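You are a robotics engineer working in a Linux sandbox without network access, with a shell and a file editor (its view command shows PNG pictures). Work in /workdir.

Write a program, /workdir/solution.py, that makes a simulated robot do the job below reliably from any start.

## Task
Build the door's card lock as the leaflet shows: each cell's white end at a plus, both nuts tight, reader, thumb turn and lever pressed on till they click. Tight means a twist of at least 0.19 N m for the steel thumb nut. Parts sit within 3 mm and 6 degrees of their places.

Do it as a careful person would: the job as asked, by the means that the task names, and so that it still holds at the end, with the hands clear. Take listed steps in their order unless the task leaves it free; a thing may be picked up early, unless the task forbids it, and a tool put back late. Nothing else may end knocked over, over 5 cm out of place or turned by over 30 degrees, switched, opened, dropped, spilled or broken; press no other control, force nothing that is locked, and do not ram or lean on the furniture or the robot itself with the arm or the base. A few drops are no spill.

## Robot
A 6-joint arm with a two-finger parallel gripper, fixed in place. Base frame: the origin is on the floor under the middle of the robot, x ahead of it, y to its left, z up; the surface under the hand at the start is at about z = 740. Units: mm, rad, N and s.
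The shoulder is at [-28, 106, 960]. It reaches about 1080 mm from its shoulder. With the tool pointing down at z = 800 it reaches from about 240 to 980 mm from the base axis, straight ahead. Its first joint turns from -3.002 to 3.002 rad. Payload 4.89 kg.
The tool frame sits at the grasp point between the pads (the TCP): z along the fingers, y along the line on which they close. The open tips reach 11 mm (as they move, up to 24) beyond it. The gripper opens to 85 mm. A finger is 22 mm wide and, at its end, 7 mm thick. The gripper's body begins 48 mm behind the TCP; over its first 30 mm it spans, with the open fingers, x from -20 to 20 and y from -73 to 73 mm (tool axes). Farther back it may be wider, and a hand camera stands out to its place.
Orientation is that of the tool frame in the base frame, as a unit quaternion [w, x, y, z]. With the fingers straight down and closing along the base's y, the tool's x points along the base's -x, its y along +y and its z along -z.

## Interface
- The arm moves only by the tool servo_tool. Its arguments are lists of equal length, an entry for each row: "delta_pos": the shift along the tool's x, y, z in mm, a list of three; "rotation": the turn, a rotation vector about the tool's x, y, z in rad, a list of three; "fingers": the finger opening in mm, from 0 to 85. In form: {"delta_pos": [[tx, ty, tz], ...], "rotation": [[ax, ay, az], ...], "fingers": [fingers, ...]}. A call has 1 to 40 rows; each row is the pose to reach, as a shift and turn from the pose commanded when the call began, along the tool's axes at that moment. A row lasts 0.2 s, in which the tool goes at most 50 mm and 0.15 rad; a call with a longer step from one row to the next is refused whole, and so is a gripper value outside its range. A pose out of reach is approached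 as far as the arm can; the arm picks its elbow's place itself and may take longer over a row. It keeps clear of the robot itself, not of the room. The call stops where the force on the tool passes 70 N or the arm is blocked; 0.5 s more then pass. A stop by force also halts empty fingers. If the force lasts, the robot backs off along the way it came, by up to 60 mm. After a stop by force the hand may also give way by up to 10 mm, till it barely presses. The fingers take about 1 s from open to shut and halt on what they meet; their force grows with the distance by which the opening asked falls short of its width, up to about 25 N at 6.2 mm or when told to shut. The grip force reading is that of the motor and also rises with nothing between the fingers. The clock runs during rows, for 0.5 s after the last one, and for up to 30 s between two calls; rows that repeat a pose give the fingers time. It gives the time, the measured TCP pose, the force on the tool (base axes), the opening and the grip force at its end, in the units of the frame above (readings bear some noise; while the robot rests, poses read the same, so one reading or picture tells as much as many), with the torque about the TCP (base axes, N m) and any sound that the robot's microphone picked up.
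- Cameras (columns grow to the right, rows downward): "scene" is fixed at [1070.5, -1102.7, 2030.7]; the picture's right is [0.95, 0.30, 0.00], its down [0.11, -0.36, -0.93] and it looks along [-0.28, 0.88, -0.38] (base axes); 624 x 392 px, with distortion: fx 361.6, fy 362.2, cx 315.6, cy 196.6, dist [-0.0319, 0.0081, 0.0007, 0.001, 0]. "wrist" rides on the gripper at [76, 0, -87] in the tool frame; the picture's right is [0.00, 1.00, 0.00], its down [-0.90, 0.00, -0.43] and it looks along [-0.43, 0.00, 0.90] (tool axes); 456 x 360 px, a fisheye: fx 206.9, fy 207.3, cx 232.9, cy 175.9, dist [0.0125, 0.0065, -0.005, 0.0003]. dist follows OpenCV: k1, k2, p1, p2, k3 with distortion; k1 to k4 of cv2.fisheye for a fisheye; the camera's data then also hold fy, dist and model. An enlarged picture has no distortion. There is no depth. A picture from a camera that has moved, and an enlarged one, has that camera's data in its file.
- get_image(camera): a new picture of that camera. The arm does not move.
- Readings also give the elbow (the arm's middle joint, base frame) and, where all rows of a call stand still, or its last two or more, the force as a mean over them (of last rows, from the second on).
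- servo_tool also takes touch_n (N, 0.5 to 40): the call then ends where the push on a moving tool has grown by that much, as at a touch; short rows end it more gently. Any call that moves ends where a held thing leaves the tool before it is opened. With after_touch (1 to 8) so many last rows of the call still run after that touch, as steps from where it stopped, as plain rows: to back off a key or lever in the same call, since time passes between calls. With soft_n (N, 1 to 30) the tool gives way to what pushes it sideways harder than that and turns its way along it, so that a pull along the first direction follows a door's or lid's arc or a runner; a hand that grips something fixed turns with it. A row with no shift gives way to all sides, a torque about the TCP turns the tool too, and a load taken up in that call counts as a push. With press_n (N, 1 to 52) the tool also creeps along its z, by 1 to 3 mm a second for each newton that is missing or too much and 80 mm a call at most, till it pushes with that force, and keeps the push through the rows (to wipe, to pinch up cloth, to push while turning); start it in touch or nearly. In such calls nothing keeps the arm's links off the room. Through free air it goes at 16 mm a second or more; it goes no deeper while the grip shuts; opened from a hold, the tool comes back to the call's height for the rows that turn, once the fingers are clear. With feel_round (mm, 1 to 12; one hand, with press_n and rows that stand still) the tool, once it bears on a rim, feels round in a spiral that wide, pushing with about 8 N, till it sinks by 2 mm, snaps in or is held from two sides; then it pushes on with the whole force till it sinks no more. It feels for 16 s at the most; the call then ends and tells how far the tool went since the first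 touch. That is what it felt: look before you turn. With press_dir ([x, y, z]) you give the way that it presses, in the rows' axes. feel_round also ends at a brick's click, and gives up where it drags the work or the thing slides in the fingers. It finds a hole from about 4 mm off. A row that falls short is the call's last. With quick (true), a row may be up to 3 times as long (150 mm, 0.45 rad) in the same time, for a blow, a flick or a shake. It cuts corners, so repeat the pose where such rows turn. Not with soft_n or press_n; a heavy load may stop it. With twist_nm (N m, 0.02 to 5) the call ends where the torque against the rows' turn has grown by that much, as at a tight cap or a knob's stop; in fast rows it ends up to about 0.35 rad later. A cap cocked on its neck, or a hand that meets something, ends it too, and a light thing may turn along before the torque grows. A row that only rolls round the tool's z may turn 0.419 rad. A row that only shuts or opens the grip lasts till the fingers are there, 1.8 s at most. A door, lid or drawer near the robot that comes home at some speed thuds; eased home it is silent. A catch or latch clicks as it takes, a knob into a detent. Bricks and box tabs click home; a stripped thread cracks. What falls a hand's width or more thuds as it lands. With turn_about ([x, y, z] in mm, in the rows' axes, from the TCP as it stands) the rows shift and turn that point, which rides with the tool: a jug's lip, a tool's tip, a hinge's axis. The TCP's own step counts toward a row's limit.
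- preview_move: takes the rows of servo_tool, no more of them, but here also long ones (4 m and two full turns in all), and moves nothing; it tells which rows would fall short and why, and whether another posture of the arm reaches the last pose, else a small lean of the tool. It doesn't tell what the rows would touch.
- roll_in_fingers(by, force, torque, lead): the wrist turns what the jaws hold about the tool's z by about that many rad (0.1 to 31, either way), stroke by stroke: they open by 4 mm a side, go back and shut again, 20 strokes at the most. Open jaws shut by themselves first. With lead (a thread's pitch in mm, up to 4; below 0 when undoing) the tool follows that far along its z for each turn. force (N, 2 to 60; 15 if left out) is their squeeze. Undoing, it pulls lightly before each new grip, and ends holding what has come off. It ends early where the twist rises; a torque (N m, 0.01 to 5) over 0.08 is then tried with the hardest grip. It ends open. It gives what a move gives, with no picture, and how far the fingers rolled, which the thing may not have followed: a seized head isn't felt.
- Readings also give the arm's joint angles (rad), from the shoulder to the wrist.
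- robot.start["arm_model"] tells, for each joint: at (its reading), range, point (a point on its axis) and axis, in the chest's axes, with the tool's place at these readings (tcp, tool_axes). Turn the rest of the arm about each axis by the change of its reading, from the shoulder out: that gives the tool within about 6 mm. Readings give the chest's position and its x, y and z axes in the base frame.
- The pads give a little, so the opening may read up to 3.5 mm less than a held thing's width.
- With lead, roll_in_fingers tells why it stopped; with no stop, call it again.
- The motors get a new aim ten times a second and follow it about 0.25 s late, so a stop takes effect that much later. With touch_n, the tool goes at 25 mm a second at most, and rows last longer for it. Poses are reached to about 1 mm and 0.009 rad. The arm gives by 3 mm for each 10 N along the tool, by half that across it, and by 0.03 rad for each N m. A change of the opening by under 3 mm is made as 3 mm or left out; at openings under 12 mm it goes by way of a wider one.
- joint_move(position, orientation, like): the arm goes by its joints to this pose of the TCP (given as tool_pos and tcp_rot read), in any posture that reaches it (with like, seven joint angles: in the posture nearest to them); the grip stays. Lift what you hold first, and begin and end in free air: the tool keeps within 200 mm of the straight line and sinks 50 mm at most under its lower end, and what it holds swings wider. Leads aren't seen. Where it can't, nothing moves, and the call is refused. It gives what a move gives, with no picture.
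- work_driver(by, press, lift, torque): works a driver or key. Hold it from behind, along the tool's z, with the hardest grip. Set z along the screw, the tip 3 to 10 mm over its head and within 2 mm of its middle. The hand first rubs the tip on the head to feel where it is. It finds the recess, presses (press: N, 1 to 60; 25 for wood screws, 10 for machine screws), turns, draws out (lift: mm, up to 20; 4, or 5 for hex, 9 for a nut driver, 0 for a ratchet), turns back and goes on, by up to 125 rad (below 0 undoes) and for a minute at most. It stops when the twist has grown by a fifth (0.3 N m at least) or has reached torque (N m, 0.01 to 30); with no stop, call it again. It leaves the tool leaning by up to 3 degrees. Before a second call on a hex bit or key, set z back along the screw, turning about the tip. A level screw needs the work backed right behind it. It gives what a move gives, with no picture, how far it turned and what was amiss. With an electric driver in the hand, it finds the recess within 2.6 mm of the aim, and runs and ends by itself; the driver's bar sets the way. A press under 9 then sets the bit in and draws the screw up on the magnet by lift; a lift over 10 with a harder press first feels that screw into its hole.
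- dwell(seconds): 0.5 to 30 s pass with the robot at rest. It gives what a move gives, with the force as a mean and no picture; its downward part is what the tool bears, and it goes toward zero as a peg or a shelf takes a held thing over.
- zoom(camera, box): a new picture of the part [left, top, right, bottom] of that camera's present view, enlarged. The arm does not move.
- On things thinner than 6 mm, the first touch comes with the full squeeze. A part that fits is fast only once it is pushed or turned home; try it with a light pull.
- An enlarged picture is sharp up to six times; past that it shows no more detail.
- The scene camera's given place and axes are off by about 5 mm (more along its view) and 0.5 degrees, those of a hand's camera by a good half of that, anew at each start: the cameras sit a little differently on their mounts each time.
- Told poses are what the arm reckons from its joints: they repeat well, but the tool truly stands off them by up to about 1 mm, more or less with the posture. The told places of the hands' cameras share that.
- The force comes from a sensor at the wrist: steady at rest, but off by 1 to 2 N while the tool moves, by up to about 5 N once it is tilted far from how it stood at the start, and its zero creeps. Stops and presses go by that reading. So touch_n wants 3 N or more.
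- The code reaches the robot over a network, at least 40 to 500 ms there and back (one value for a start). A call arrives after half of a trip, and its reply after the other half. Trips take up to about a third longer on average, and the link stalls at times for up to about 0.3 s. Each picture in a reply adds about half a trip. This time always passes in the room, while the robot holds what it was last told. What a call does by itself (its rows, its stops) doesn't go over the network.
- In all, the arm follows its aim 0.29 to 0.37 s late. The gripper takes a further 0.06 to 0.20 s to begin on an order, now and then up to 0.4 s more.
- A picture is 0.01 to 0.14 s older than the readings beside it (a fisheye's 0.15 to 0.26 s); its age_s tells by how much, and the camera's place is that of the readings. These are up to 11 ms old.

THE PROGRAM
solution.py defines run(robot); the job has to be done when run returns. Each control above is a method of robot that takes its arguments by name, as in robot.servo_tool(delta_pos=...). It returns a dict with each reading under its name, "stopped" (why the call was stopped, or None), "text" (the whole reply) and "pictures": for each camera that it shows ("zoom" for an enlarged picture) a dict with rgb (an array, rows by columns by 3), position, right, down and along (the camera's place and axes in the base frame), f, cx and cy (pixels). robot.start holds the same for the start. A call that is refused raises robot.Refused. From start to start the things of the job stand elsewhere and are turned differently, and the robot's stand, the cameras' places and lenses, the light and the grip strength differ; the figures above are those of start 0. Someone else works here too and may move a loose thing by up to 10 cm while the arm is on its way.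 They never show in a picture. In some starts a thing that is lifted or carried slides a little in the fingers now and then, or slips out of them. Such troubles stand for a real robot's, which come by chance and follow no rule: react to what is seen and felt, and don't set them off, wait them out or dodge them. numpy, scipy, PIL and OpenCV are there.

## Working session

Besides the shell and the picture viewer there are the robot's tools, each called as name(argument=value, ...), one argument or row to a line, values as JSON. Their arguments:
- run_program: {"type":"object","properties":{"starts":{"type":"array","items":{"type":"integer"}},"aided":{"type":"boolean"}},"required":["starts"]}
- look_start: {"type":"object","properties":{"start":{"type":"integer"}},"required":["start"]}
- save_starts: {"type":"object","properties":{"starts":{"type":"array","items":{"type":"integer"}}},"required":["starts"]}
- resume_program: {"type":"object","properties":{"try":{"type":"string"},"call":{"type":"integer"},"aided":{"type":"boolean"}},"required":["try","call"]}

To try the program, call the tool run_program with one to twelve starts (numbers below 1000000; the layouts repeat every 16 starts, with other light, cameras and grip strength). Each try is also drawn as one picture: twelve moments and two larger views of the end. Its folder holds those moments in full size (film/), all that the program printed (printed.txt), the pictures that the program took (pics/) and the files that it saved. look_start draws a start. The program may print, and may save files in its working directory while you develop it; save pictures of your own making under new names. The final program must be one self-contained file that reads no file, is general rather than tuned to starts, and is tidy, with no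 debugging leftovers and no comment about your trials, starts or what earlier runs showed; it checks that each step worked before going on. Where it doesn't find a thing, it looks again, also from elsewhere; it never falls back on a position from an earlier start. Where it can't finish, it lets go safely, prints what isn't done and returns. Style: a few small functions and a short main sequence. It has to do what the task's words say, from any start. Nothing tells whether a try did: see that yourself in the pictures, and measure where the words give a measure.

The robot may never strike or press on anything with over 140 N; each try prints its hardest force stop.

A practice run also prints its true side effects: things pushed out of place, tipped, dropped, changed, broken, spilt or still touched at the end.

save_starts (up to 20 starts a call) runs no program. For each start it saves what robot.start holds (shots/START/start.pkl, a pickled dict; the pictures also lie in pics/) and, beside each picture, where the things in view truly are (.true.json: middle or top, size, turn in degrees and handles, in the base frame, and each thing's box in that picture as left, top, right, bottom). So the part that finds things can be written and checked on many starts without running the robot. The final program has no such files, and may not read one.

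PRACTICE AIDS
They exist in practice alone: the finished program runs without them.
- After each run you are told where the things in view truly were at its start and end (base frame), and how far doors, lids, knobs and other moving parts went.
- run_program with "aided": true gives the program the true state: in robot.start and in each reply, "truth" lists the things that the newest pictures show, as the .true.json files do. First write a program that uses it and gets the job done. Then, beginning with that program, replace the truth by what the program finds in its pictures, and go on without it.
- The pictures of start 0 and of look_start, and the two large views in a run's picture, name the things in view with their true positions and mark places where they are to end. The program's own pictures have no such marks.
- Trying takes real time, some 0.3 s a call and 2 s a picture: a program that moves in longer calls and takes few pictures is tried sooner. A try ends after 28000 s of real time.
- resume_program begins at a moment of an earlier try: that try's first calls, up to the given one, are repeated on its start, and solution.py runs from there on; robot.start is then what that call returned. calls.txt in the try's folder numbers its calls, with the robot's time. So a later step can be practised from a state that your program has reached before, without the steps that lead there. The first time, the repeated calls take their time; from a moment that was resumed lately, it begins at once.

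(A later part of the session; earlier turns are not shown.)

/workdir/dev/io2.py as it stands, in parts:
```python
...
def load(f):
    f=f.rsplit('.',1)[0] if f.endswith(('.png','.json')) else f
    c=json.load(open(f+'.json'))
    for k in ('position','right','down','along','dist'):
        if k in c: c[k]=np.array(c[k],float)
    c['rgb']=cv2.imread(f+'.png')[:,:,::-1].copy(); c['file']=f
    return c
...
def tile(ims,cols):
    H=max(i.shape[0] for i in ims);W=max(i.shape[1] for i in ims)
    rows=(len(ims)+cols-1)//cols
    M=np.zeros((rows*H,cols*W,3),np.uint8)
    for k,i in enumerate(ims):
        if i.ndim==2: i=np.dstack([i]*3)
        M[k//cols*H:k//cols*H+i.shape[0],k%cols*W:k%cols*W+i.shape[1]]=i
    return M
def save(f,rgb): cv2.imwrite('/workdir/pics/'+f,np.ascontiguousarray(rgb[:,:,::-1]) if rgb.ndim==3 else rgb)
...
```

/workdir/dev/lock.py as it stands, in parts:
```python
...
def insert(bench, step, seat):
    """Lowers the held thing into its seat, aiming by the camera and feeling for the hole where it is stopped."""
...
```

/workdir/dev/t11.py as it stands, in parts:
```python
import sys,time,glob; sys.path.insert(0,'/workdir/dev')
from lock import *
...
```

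```bash
cd /workdir && grep -h -E "CASE|TROUBLE" runs/024_start{7,3,6}/log.txt | cut -c1-330; cat runs/024_start7/printed.txt | head
```

```text
CASE 0 long spindle (-40, 50) {'name': 'long spindle', 'centre': [765.0, -50.0, 817.0], 'size': [8.0, 8.0, 75.0], 'yaw': -47.0, 'tilt': 0, 'foot_top_z': [780.0, 855.0]} [-40.05  49.57  27.  ]
CASE 1 short spindle (-95, 10) {'name': 'short spindle', 'centre': [724.0, 5.0, 814.0], 'size': [6.0, 6.0, 62.0], 'yaw': 50.0, 'tilt': 0, 'foot_top_z': [783.0, 845.0]} [-95.08   8.62  24.01]
TROUBLE min() iterable argument is empty
CASE 3 cell holder (176, 0) {'name': 'cell holder', 'centre': [768.0, -346.0, 745.0], 'size': [76.0, 54.0, 10.0], 'yaw': 82.0, 'tilt': 180, 'foot_top_z': [740.0, 750.0]} [255.95  52.33 -45.02]
CASE 4 circuit board (-178, 10) {'name': 'circuit board', 'centre': [718.0, 125.0, 747.0], 'size': [40.0, 52.0, 12.0], 'yaw': -114.0, 'tilt': 173, 'foot_top_z': [738.0, 756.0]} [-215.09    2.71  -42.98]
CASE 5 clutch motor (-160, -52) {'name': 'clutch motor', 'centre': [662.0, 66.0, 790.0], 'size': [24.0, 40.0, 20.0], 'yaw': 180.0, 'tilt': 0, 'foot_top_z': [780.0, 800.0]} [-156.13  -53.34    0.01]
CASE 6 card reader (160, -55) {'name': 'card reader', 'centre': [644.0, -258.0, 782.0], 'size': [78.0, 56.0, 14.0], 'yaw': -101.0, 'tilt': 20, 'foot_top_z': [763.0, 801.0]} [167.85 -71.6   -8.01]
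CASE 8 thumb nut (100, -50) {'name': 'steel thumb nut', 'centre': [665.0, -190.0, 787.0], 'size': [27.0, 27.0, 14.0], 'yaw': -83.0, 'tilt': 0, 'foot_top_z': [780.0, 794.0]} [ 99.87 -50.54  -3.  ]
CASE 9 thumb nut (40, -58) {'name': 'steel thumb nut', 'centre': [665.0, -190.0, 787.0], 'size': [27.0, 27.0, 14.0], 'yaw': -83.0, 'tilt': 0, 'foot_top_z': [780.0, 794.0]} [ 99.87 -50.54  -3.  ]
CASE 10 spring cassette (50, 55) {'name': 'spring cassette', 'centre': [802.0, -140.0, 746.0], 'size': [42.0, 42.0, 12.0], 'yaw': 81.0, 'tilt': 180, 'foot_top_z': [740.0, 752.0]} [ 49.98  86.49 -44.01]
CASE 11 nylon bush (-120, 52) {'name': 'nylon bush', 'centre': [767.0, 30.0, 784.0], 'size': [32.0, 32.0, 8.0], 'yaw': -66.0, 'tilt': 0, 'foot_top_z': [780.0, 788.0]} [-120.05   51.63   -5.99]
CASE 12 cell (85, 15) {'name': 'green cell', 'centre': [730.0, -174.0, 797.0], 'size': [50.0, 14.0, 14.0], 'yaw': 164.0, 'tilt': 9, 'foot_top_z': [789.0, 805.0]} [83.92 14.47  6.99]
CASE 13 cell (-30, -50) {'name': 'green cell', 'centre': [607.0, -51.0, 747.0], 'size': [50.0, 14.0, 14.0], 'yaw': 8.0, 'tilt': 59, 'foot_top_z': [737.0, 757.0]} [ -39.18 -108.43  -42.99]
CASE 14 cell (-95, -56) {'name': 'green cell', 'centre': [632.0, -54.0, 747.0], 'size': [50.0, 14.0, 14.0], 'yaw': -161.0, 'tilt': 47, 'foot_top_z': [737.0, 757.0]} [-36.16 -83.44 -42.99]
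CASE 0 long spindle (20, 0) {'name': 'long spindle', 'centre': [665.0, 483.0, 794.0], 'size': [8.0, 8.0, 75.0], 'yaw': 62.0, 'tilt': 90, 'foot_top_z': [790.0, 798.0]} [-11.74  -3.31   4.3 ]
CASE 1 short spindle (-40, 50) {'name': 'short spindle', 'centre': [684.0, 541.0, 811.0], 'size': [6.0, 6.0, 62.0], 'yaw': -38.0, 'tilt': 0, 'foot_top_z': [780.0, 842.0]} [-39.33  51.13  21.32]
CASE 2 lever (176, 0) {'name': 'lever handle', 'centre': [790.0, 250.0, 761.0], 'size': [24.0, 126.0, 43.0], 'yaw': 84.0, 'tilt': 179, 'foot_top_z': [738.0, 783.0]} [241.42 -79.59 -28.79]
CASE 3 cell holder (-95, -56) {'name': 'cell holder', 'centre': [568.0, 456.0, 759.0], 'size': [76.0, 54.0, 10.0], 'yaw': -39.0, 'tilt': 0, 'foot_top_z': [754.0, 765.0]} [-61.22 -91.   -30.69]
CASE 4 circuit board (-40, -25) {'name': 'circuit board', 'centre': [600.0, 367.0, 746.0], 'size': [40.0, 52.0, 12.0], 'yaw': 146.0, 'tilt': 180, 'foot_top_z': [740.0, 751.0]} [  24.35 -131.28  -43.72]
CASE 5 clutch motor (-178, 10) {'name': 'clutch motor', 'centre': [467.0, 789.0, 752.0], 'size': [24.0, 40.0, 20.0], 'yaw': 32.0, 'tilt': 90, 'foot_top_z': [740.0, 764.0]} [-368.16   72.95  -37.57]
CASE 6 card reader (40, -58) {'name': 'card reader', 'centre': [637.0, 354.0, 752.0], 'size': [78.0, 56.0, 14.0], 'yaw': -12.0, 'tilt': 172, 'foot_top_z': [740.0, 765.0]} [  59.7  -114.29  -37.73]
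CASE 7 thumb turn (130, 50) {'name': 'thumb turn', 'centre': [802.0, 420.0, 794.0], 'size': [24.0, 32.0, 28.0], 'yaw': 83.0, 'tilt': 0, 'foot_top_z': [780.0, 808.0]} [129.67  49.06   4.26]
CASE 8 thumb nut (160, -55) {'name': 'steel thumb nut', 'centre': [715.0, 292.0, 747.0], 'size': [27.0, 27.0, 14.0], 'yaw': 113.0, 'tilt': 180, 'foot_top_z': [740.0, 754.0]} [ 158.69 -102.95  -42.76]
TROUBLE the thumb nut was not found
CASE 11 nylon bush (-30, -50) {'name': 'nylon bush', 'centre': [622.0, 460.0, 784.0], 'size': [32.0, 32.0, 8.0], 'yaw': 83.0, 'tilt': 0, 'foot_top_z': [780.0, 788.0]} [-25.87 -49.98  -5.7 ]
CASE 12 cell (-120, 52) {'name': 'green cell', 'centre': [625.0, 593.0, 787.0], 'size': [50.0, 14.0, 14.0], 'yaw': -20.0, 'tilt': 42, 'foot_top_z': [777.0, 797.0]} [-117.82   46.16   -2.66]
CASE 14 cell (85, 15) {'name': 'green cell', 'centre': [746.0, 427.0, 797.0], 'size': [50.0, 14.0, 14.0], 'yaw': 118.0, 'tilt': 4, 'foot_top_z': [790.0, 805.0]} [85.13 14.4   7.27]
CASE 0 long spindle (130, 50) {'name': 'long spindle', 'centre': [315.0, -696.0, 817.0], 'size': [8.0, 8.0, 75.0], 'yaw': -114.0, 'tilt': 0, 'foot_top_z': [780.0, 855.0]} [129.82  49.98  27.42]
CASE 1 short spindle (160, -55) {'name': 'short spindle', 'centre': [293.0, -562.0, 743.0], 'size': [6.0, 6.0, 62.0], 'yaw': -44.0, 'tilt': 90, 'foot_top_z': [740.0, 746.0]} [ 50.62 -60.3  -46.6 ]
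TROUBLE min() iterable argument is empty
CASE 3 cell holder (100, -50) {'name': 'cell holder', 'centre': [223.0, -561.0, 759.0], 'size': [76.0, 54.0, 10.0], 'yaw': -36.0, 'tilt': 148, 'foot_top_z': [740.0, 778.0]} [  99.39 -110.52  -30.59]
CASE 4 circuit board (-160, -52) {'name': 'circuit board', 'centre': [373.0, -300.0, 746.0], 'size': [40.0, 52.0, 12.0], 'yaw': 125.0, 'tilt': 180, 'foot_top_z': [740.0, 751.0]} [-191.24 -188.94  -43.65]
CASE 5 clutch motor (85, 15) {'name': 'clutch motor', 'centre': [326.0, -644.0, 800.0], 'size': [24.0, 40.0, 20.0], 'yaw': -90.0, 'tilt': 0, 'foot_top_z': [790.0, 810.0]} [85.27 21.   10.42]
TROUBLE the card reader is not where it was
TROUBLE the fingers met something beside the thumb turn
CASE 8 thumb nut (-178, 10) {'name': 'steel thumb nut', 'centre': [518.0, -435.0, 747.0], 'size': [27.0, 27.0, 14.0], 'yaw': 159.0, 'tilt': 180, 'foot_top_z': [740.0, 754.0]} [-198.27    9.05  -42.63]
CASE 9 thumb nut (50, 55) {'name': 'steel thumb nut', 'centre': [371.0, -668.0, 747.0], 'size': [27.0, 27.0, 14.0], 'yaw': 174.0, 'tilt': 180, 'foot_top_z': [740.0, 754.0]} [ 70.44  69.8  -42.58]
TROUBLE the fingers met something beside the spring cassette
CASE 11 nylon bush (40, -58) {'name': 'nylon bush', 'centre': [279.0, -524.0, 744.0], 'size': [32.0, 32.0, 8.0], 'yaw': 143.0, 'tilt': 180, 'foot_top_z': [740.0, 748.0]} [ 33.64 -97.07 -45.6 ]
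CASE 12 cell (-30, -50) {'name': 'green cell', 'centre': [354.0, -512.0, 787.0], 'size': [50.0, 14.0, 14.0], 'yaw': -108.0, 'tilt': 64, 'foot_top_z': [777.0, 797.0]} [-27.88 -52.51  -2.61]
CASE 14 cell (-95, -56) {'name': 'green cell', 'centre': [329.0, -426.0, 747.0], 'size': [50.0, 14.0, 14.0], 'yaw': 167.0, 'tilt': 180, 'foot_top_z': [740.0, 754.0]} [ -71.02 -130.99  -42.62]
```

```bash
cd /workdir && for s in 0 1 2 3 4 5; do echo == $s; grep -E "TROUBLE|GAVE|ALL DONE|truth|RELOC" runs/023_start$s/log.txt | cut -c1-250 | head -12; grep -n -B2 "left the tool" runs/023_start$s/texts.txt | cut -c1-260; done
```

```text
== 0
TROUBLE there is no way to take the cell call 192
   truth [('cell holder', [575.0, 648.0, 788.0], -46.0, 0), ('green cell', [569.0, 655.0, 793.0], -136.0, 6), ('green cell', [556.0, 668.0, 793.0], 44.0, 7), ('green cell', [570.0, 846.0, 747.0], 82.0, 0), ('green cell', [502.0, 734.0, 750.0], 111.0,
TROUBLE there is no way to take the cell call 196
   truth [('cell holder', [575.0, 648.0, 788.0], -46.0, 0), ('green cell', [569.0, 655.0, 793.0], -136.0, 6), ('green cell', [556.0, 668.0, 793.0], 44.0, 7), ('green cell', [570.0, 846.0, 747.0], 82.0, 0), ('green cell', [502.0, 734.0, 750.0], 111.0,
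TROUBLE there is no way to take the cell call 200
   truth [('cell holder', [575.0, 648.0, 788.0], -46.0, 0), ('green cell', [569.0, 655.0, 793.0], -136.0, 6), ('green cell', [556.0, 668.0, 793.0], 44.0, 7), ('green cell', [570.0, 846.0, 747.0], 82.0, 0), ('green cell', [502.0, 734.0, 750.0], 111.0,
TROUBLE there is no way to take the cell call 204
   truth [('cell holder', [575.0, 648.0, 788.0], -46.0, 0), ('green cell', [569.0, 655.0, 793.0], -136.0, 6), ('green cell', [556.0, 668.0, 793.0], 44.0, 7), ('green cell', [570.0, 846.0, 747.0], 82.0, 0), ('green cell', [502.0, 734.0, 750.0], 111.0,
TROUBLE there is no way to take the cell call 208
   truth [('cell holder', [575.0, 648.0, 788.0], -46.0, 0), ('green cell', [569.0, 655.0, 793.0], -136.0, 6), ('green cell', [556.0, 668.0, 793.0], 44.0, 7), ('green cell', [570.0, 846.0, 747.0], 82.0, 0), ('green cell', [502.0, 734.0, 750.0], 111.0,
TROUBLE there is no way to take the cell call 212
   truth [('cell holder', [575.0, 648.0, 788.0], -46.0, 0), ('green cell', [569.0, 655.0, 793.0], -136.0, 6), ('green cell', [556.0, 668.0, 793.0], 44.0, 7), ('green cell', [570.0, 846.0, 747.0], 82.0, 0), ('green cell', [502.0, 734.0, 750.0], 111.0,
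== 1
RELOCATE [ 8.2   0.   25.59] lean 0.36 [ 731.15 -168.73  739.8 ]
TROUBLE the spring cassette is not in the fingers call 102
   truth [('spring cassette', [1018.0, -340.0, 746.0], -29.0, 0)]
RELOCATE [-9.4   0.   25.91] lean 0.60 [ 731.15 -168.73  739.8 ]
TROUBLE stopped in row 9: the held thing left the tool; the commanded pose is now the measured one call 172
   truth [('circuit board', [778.0, 109.0, 746.0], 103.0, 0)]
RELOCATE [ 9.26 -0.   26.93] lean 0.36 [698.09 201.25 739.8 ]
TROUBLE there is no way to take the cell call 267
   truth [('cell holder', [865.0, 102.0, 788.0], 90.0, 0), ('green cell', [866.0, 94.0, 793.0], 1.0, 27), ('green cell', [865.0, 130.0, 793.0], 0.0, 7), ('green cell', [1075.0, 277.0, 747.0], -175.0, 0), ('green cell', [865.0, 111.0, 793.0], 179.0, 9
TROUBLE there is no way to take the cell call 271
   truth [('cell holder', [865.0, 102.0, 788.0], 90.0, 0), ('green cell', [866.0, 94.0, 793.0], 1.0, 27), ('green cell', [865.0, 130.0, 793.0], 0.0, 7), ('green cell', [1075.0, 277.0, 747.0], -175.0, 0), ('green cell', [865.0, 111.0, 793.0], 179.0, 9
TROUBLE there is no way to take the cell call 275
170-170 servo_tool [] [618.7, 246.6, 807.3] [0.1, 0.5, -0.5] [-0.08, 0.01, 0.01] 16.0 
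171-171 zoom [('camera', 'wrist')] None None None None 
172:172 servo_tool [] [836.4, 64.3, 843.5] [-0.5, 0.7, -0.1] [-0.11, -0.08, -0.01] 0.0 stopped in row 9: the held thing left the tool; the commanded pose is now the measured one
== 2
RELOCATE [12.01  0.   32.26] lean 0.48 [689.35 278.82 739.3 ]
TROUBLE stopped in row 7: the held thing left the tool; the commanded pose is now the measured one call 119
   truth [('spring cassette', [671.0, 284.0, 746.0], -22.0, 0)]
RELOCATE [12.  -0.  26.6] lean 0.00 [400.41 571.05 739.3 ]
ALL DONE
117-117 servo_tool [] [648.7, 207.1, 804.0] [-0.2, 0.7, -0.5] [-0.13, -0.04, -0.03] 42.0 
118-118 zoom [('camera', 'wrist')] None None None None 
119:119 servo_tool [] [694.1, 367.4, 869.8] [-0.9, 0.1, 0.6] [0.01, -0.14, 0.0] 6.5 heard: thud | stopped in row 7: the held thing left the tool; the commanded pose is now the measured one
== 3
RELOCATE [10.16 -0.   27.01] lean 0.48 [424.9  559.99 739.7 ]
TROUBLE the lock cover does not sit in its place call 270
   truth [('lock cover', [676.0, 478.0, 795.0], -45.0, 0)]
ALL DONE
== 4
TROUBLE stopped in row 11: the held thing left the tool; the commanded pose is now the measured one call 124
   truth [('cell holder', [545.0, 549.0, 754.0], -57.0, 19)]
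TROUBLE there is no way to take the cell holder call 157
   truth [('cell holder', [545.0, 549.0, 754.0], -57.0, 19)]
TROUBLE there is no way to take the cell holder call 161
   truth [('cell holder', [545.0, 549.0, 754.0], -57.0, 19)]
TROUBLE there is no way to take the cell holder call 165
   truth [('cell holder', [545.0, 549.0, 754.0], -57.0, 19)]
TROUBLE there is no way to take the cell holder call 169
   truth [('cell holder', [545.0, 549.0, 754.0], -57.0, 19)]
TROUBLE there is no way to take the cell holder call 173
   truth [('cell holder', [545.0, 549.0, 754.0], -57.0, 19)]
122-122 zoom [('camera', 'wrist')] None None None None 
123-123 servo_tool [] [486.4, 619.6, 869.8] [0.0, -0.1, -0.3] [0.0, 0.0, -0.01] 54.3 
124:124 servo_tool [] [594.3, 613.4, 869.2] [0.3, -0.2, 0.0] [0.01, 0.04, -0.01] 12.7 stopped in row 11: the held thing left the tool; the commanded pose is now the measured one
== 5
RELOCATE [-9.4  -0.   25.91] lean 0.60 [713.   265.26 739.7 ]
TROUBLE there is no way to take the cell holder call 127
   truth [('cell holder', [581.0, 849.0, 745.0], 74.0, 0)]
TROUBLE there is no way to take the cell holder call 131
   truth [('cell holder', [581.0, 849.0, 745.0], 74.0, 0)]
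TROUBLE there is no way to take the cell holder call 135
   truth [('cell holder', [581.0, 849.0, 745.0], 74.0, 0)]
TROUBLE there is no way to take the cell holder call 139
   truth [('cell holder', [581.0, 849.0, 745.0], 74.0, 0)]
TROUBLE there is no way to take the cell holder call 143
   truth [('cell holder', [581.0, 849.0, 745.0], 74.0, 0)]
TROUBLE there is no way to take the cell holder call 147
```

```bash
cd /workdir && ls runs/023_start2 runs/023_start2/film; tail -5 runs/023_start2/calls.txt; grep -n cpu runs/023_start2/log.txt
```

```text
runs/023_start2:
calls.txt
cp_0.pkl
cp_1.pkl
cp_10.pkl
cp_11.pkl
cp_12.pkl
cp_13.pkl
cp_14.pkl
cp_15.pkl
cp_16.pkl
cp_2.pkl
cp_3.pkl
cp_4.pkl
cp_5.pkl
cp_6.pkl
cp_7.pkl
cp_8.pkl
cp_9.pkl
cp_end.pkl
cp_trouble119.pkl
film
film.png
log.txt
pics
printed.txt
solution.py
texts.txt

runs/023_start2/film:
00_0s.png
01_30s.png
02_71s.png
03_127s.png
04_165s.png
05_210s.png
06_299s.png
07_378s.png
08_473s.png
09_585s.png
10_991s.png
11_1130s.png
398 1123.3 s servo_tool
399 1124.8 s servo_tool
400 1126.6 s servo_tool
401 1126.7 s zoom
402 1130.4 s servo_tool
41:cpu 58.60 1578.35
72:cpu 60.44 1608.15
102:cpu 62.18 1638.24
149:cpu 65.19 1690.92
205:cpu 70.49 1749.17
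235:cpu 74.38 1789.92
263:cpu 77.57 1822.44
292:cpu 84.02 1857.18
320:cpu 88.31 1888.72
350:cpu 94.29 1925.64
407:cpu 102.14 1987.52
437:cpu 105.95 2022.43
467:cpu 111.64 2214.95
499:cpu 117.05 2417.80
527:cpu 122.92 2455.10
557:cpu 128.76 2489.79
590:cpu 136.20 2528.40
```

View /workdir/runs/023_start2/film.png

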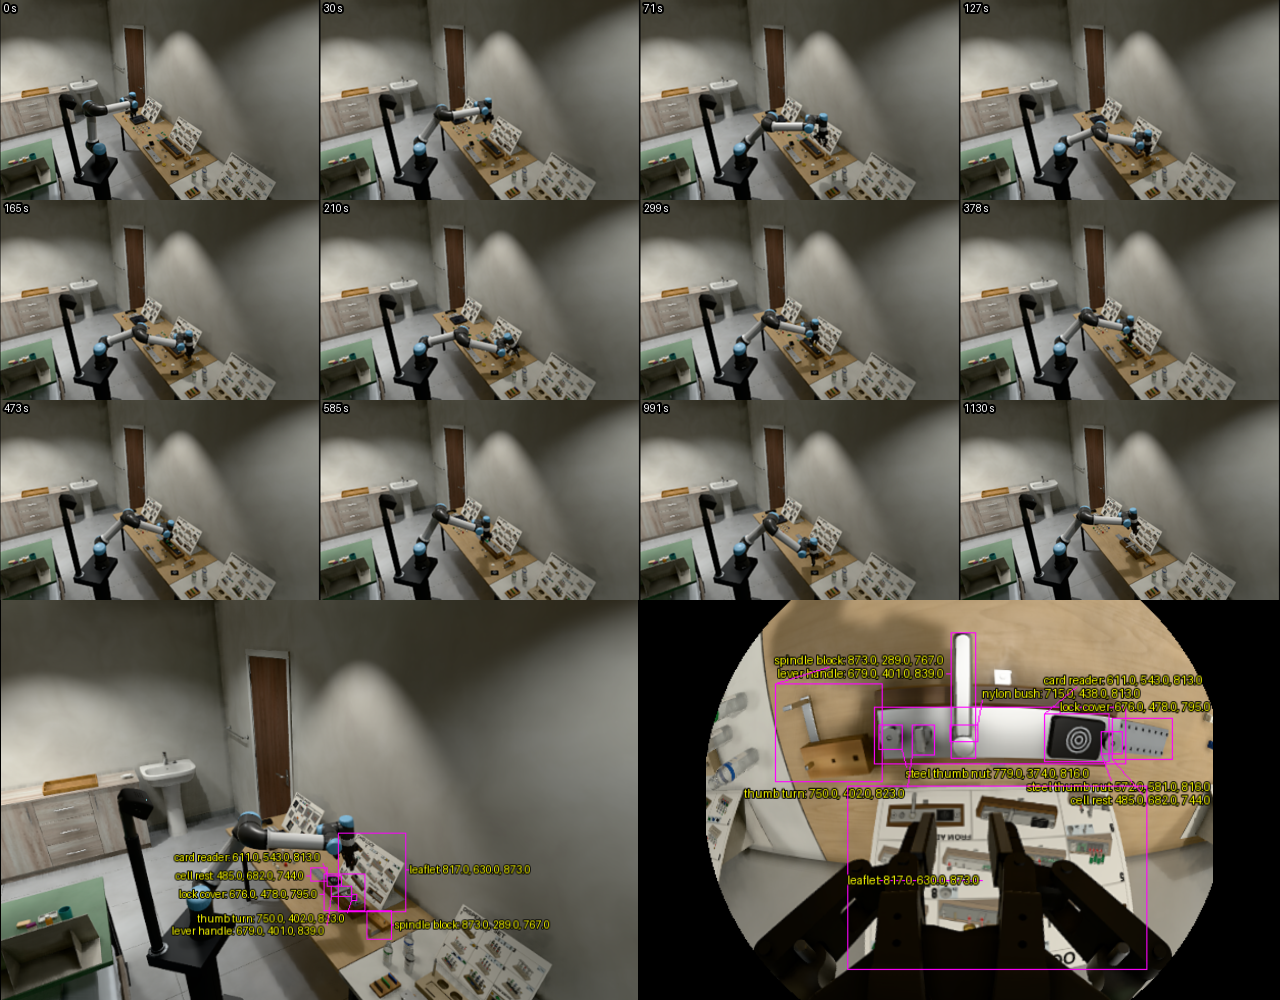

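```bash
cd /workdir && cat > dev/t12.py <<'E'
import sys,glob,pickle; sys.path.insert(0,'/workdir/dev')
import numpy as np,cv2
from io2 import tile,save
ims=[]
for r in sys.argv[1:]:
  for f in sorted(glob.glob(f'/workdir/runs/024_start{r}/case*.pkl'),key=lambda s:int(s.split('case')[1][:-4])):
    d=pickle.load(open(f,'rb'))
    for k in (0,1):
        im=cv2.resize(np.ascontiguousarray(d['views'][k][0]['rgb'][::-1,::-1]),(250,250),interpolation=cv2.INTER_AREA)
        cv2.putText(im,f"{r}.{f.split('case')[1][:-4]} {d['truth']['name']} {d['truth']['tilt']}",(3,14),0,0.45,(255,255,0),1)
        ims.append(im)
    print(d['views'][0][0]['rgb'].shape,d['views'][1][0]['rgb'].shape)
save('cases.png',tile(ims,6))
E
python dev/t12.py 3 | head -2
```

```text
(456, 456, 3) (456, 456, 3)
(456, 456, 3) (456, 456, 3)
```

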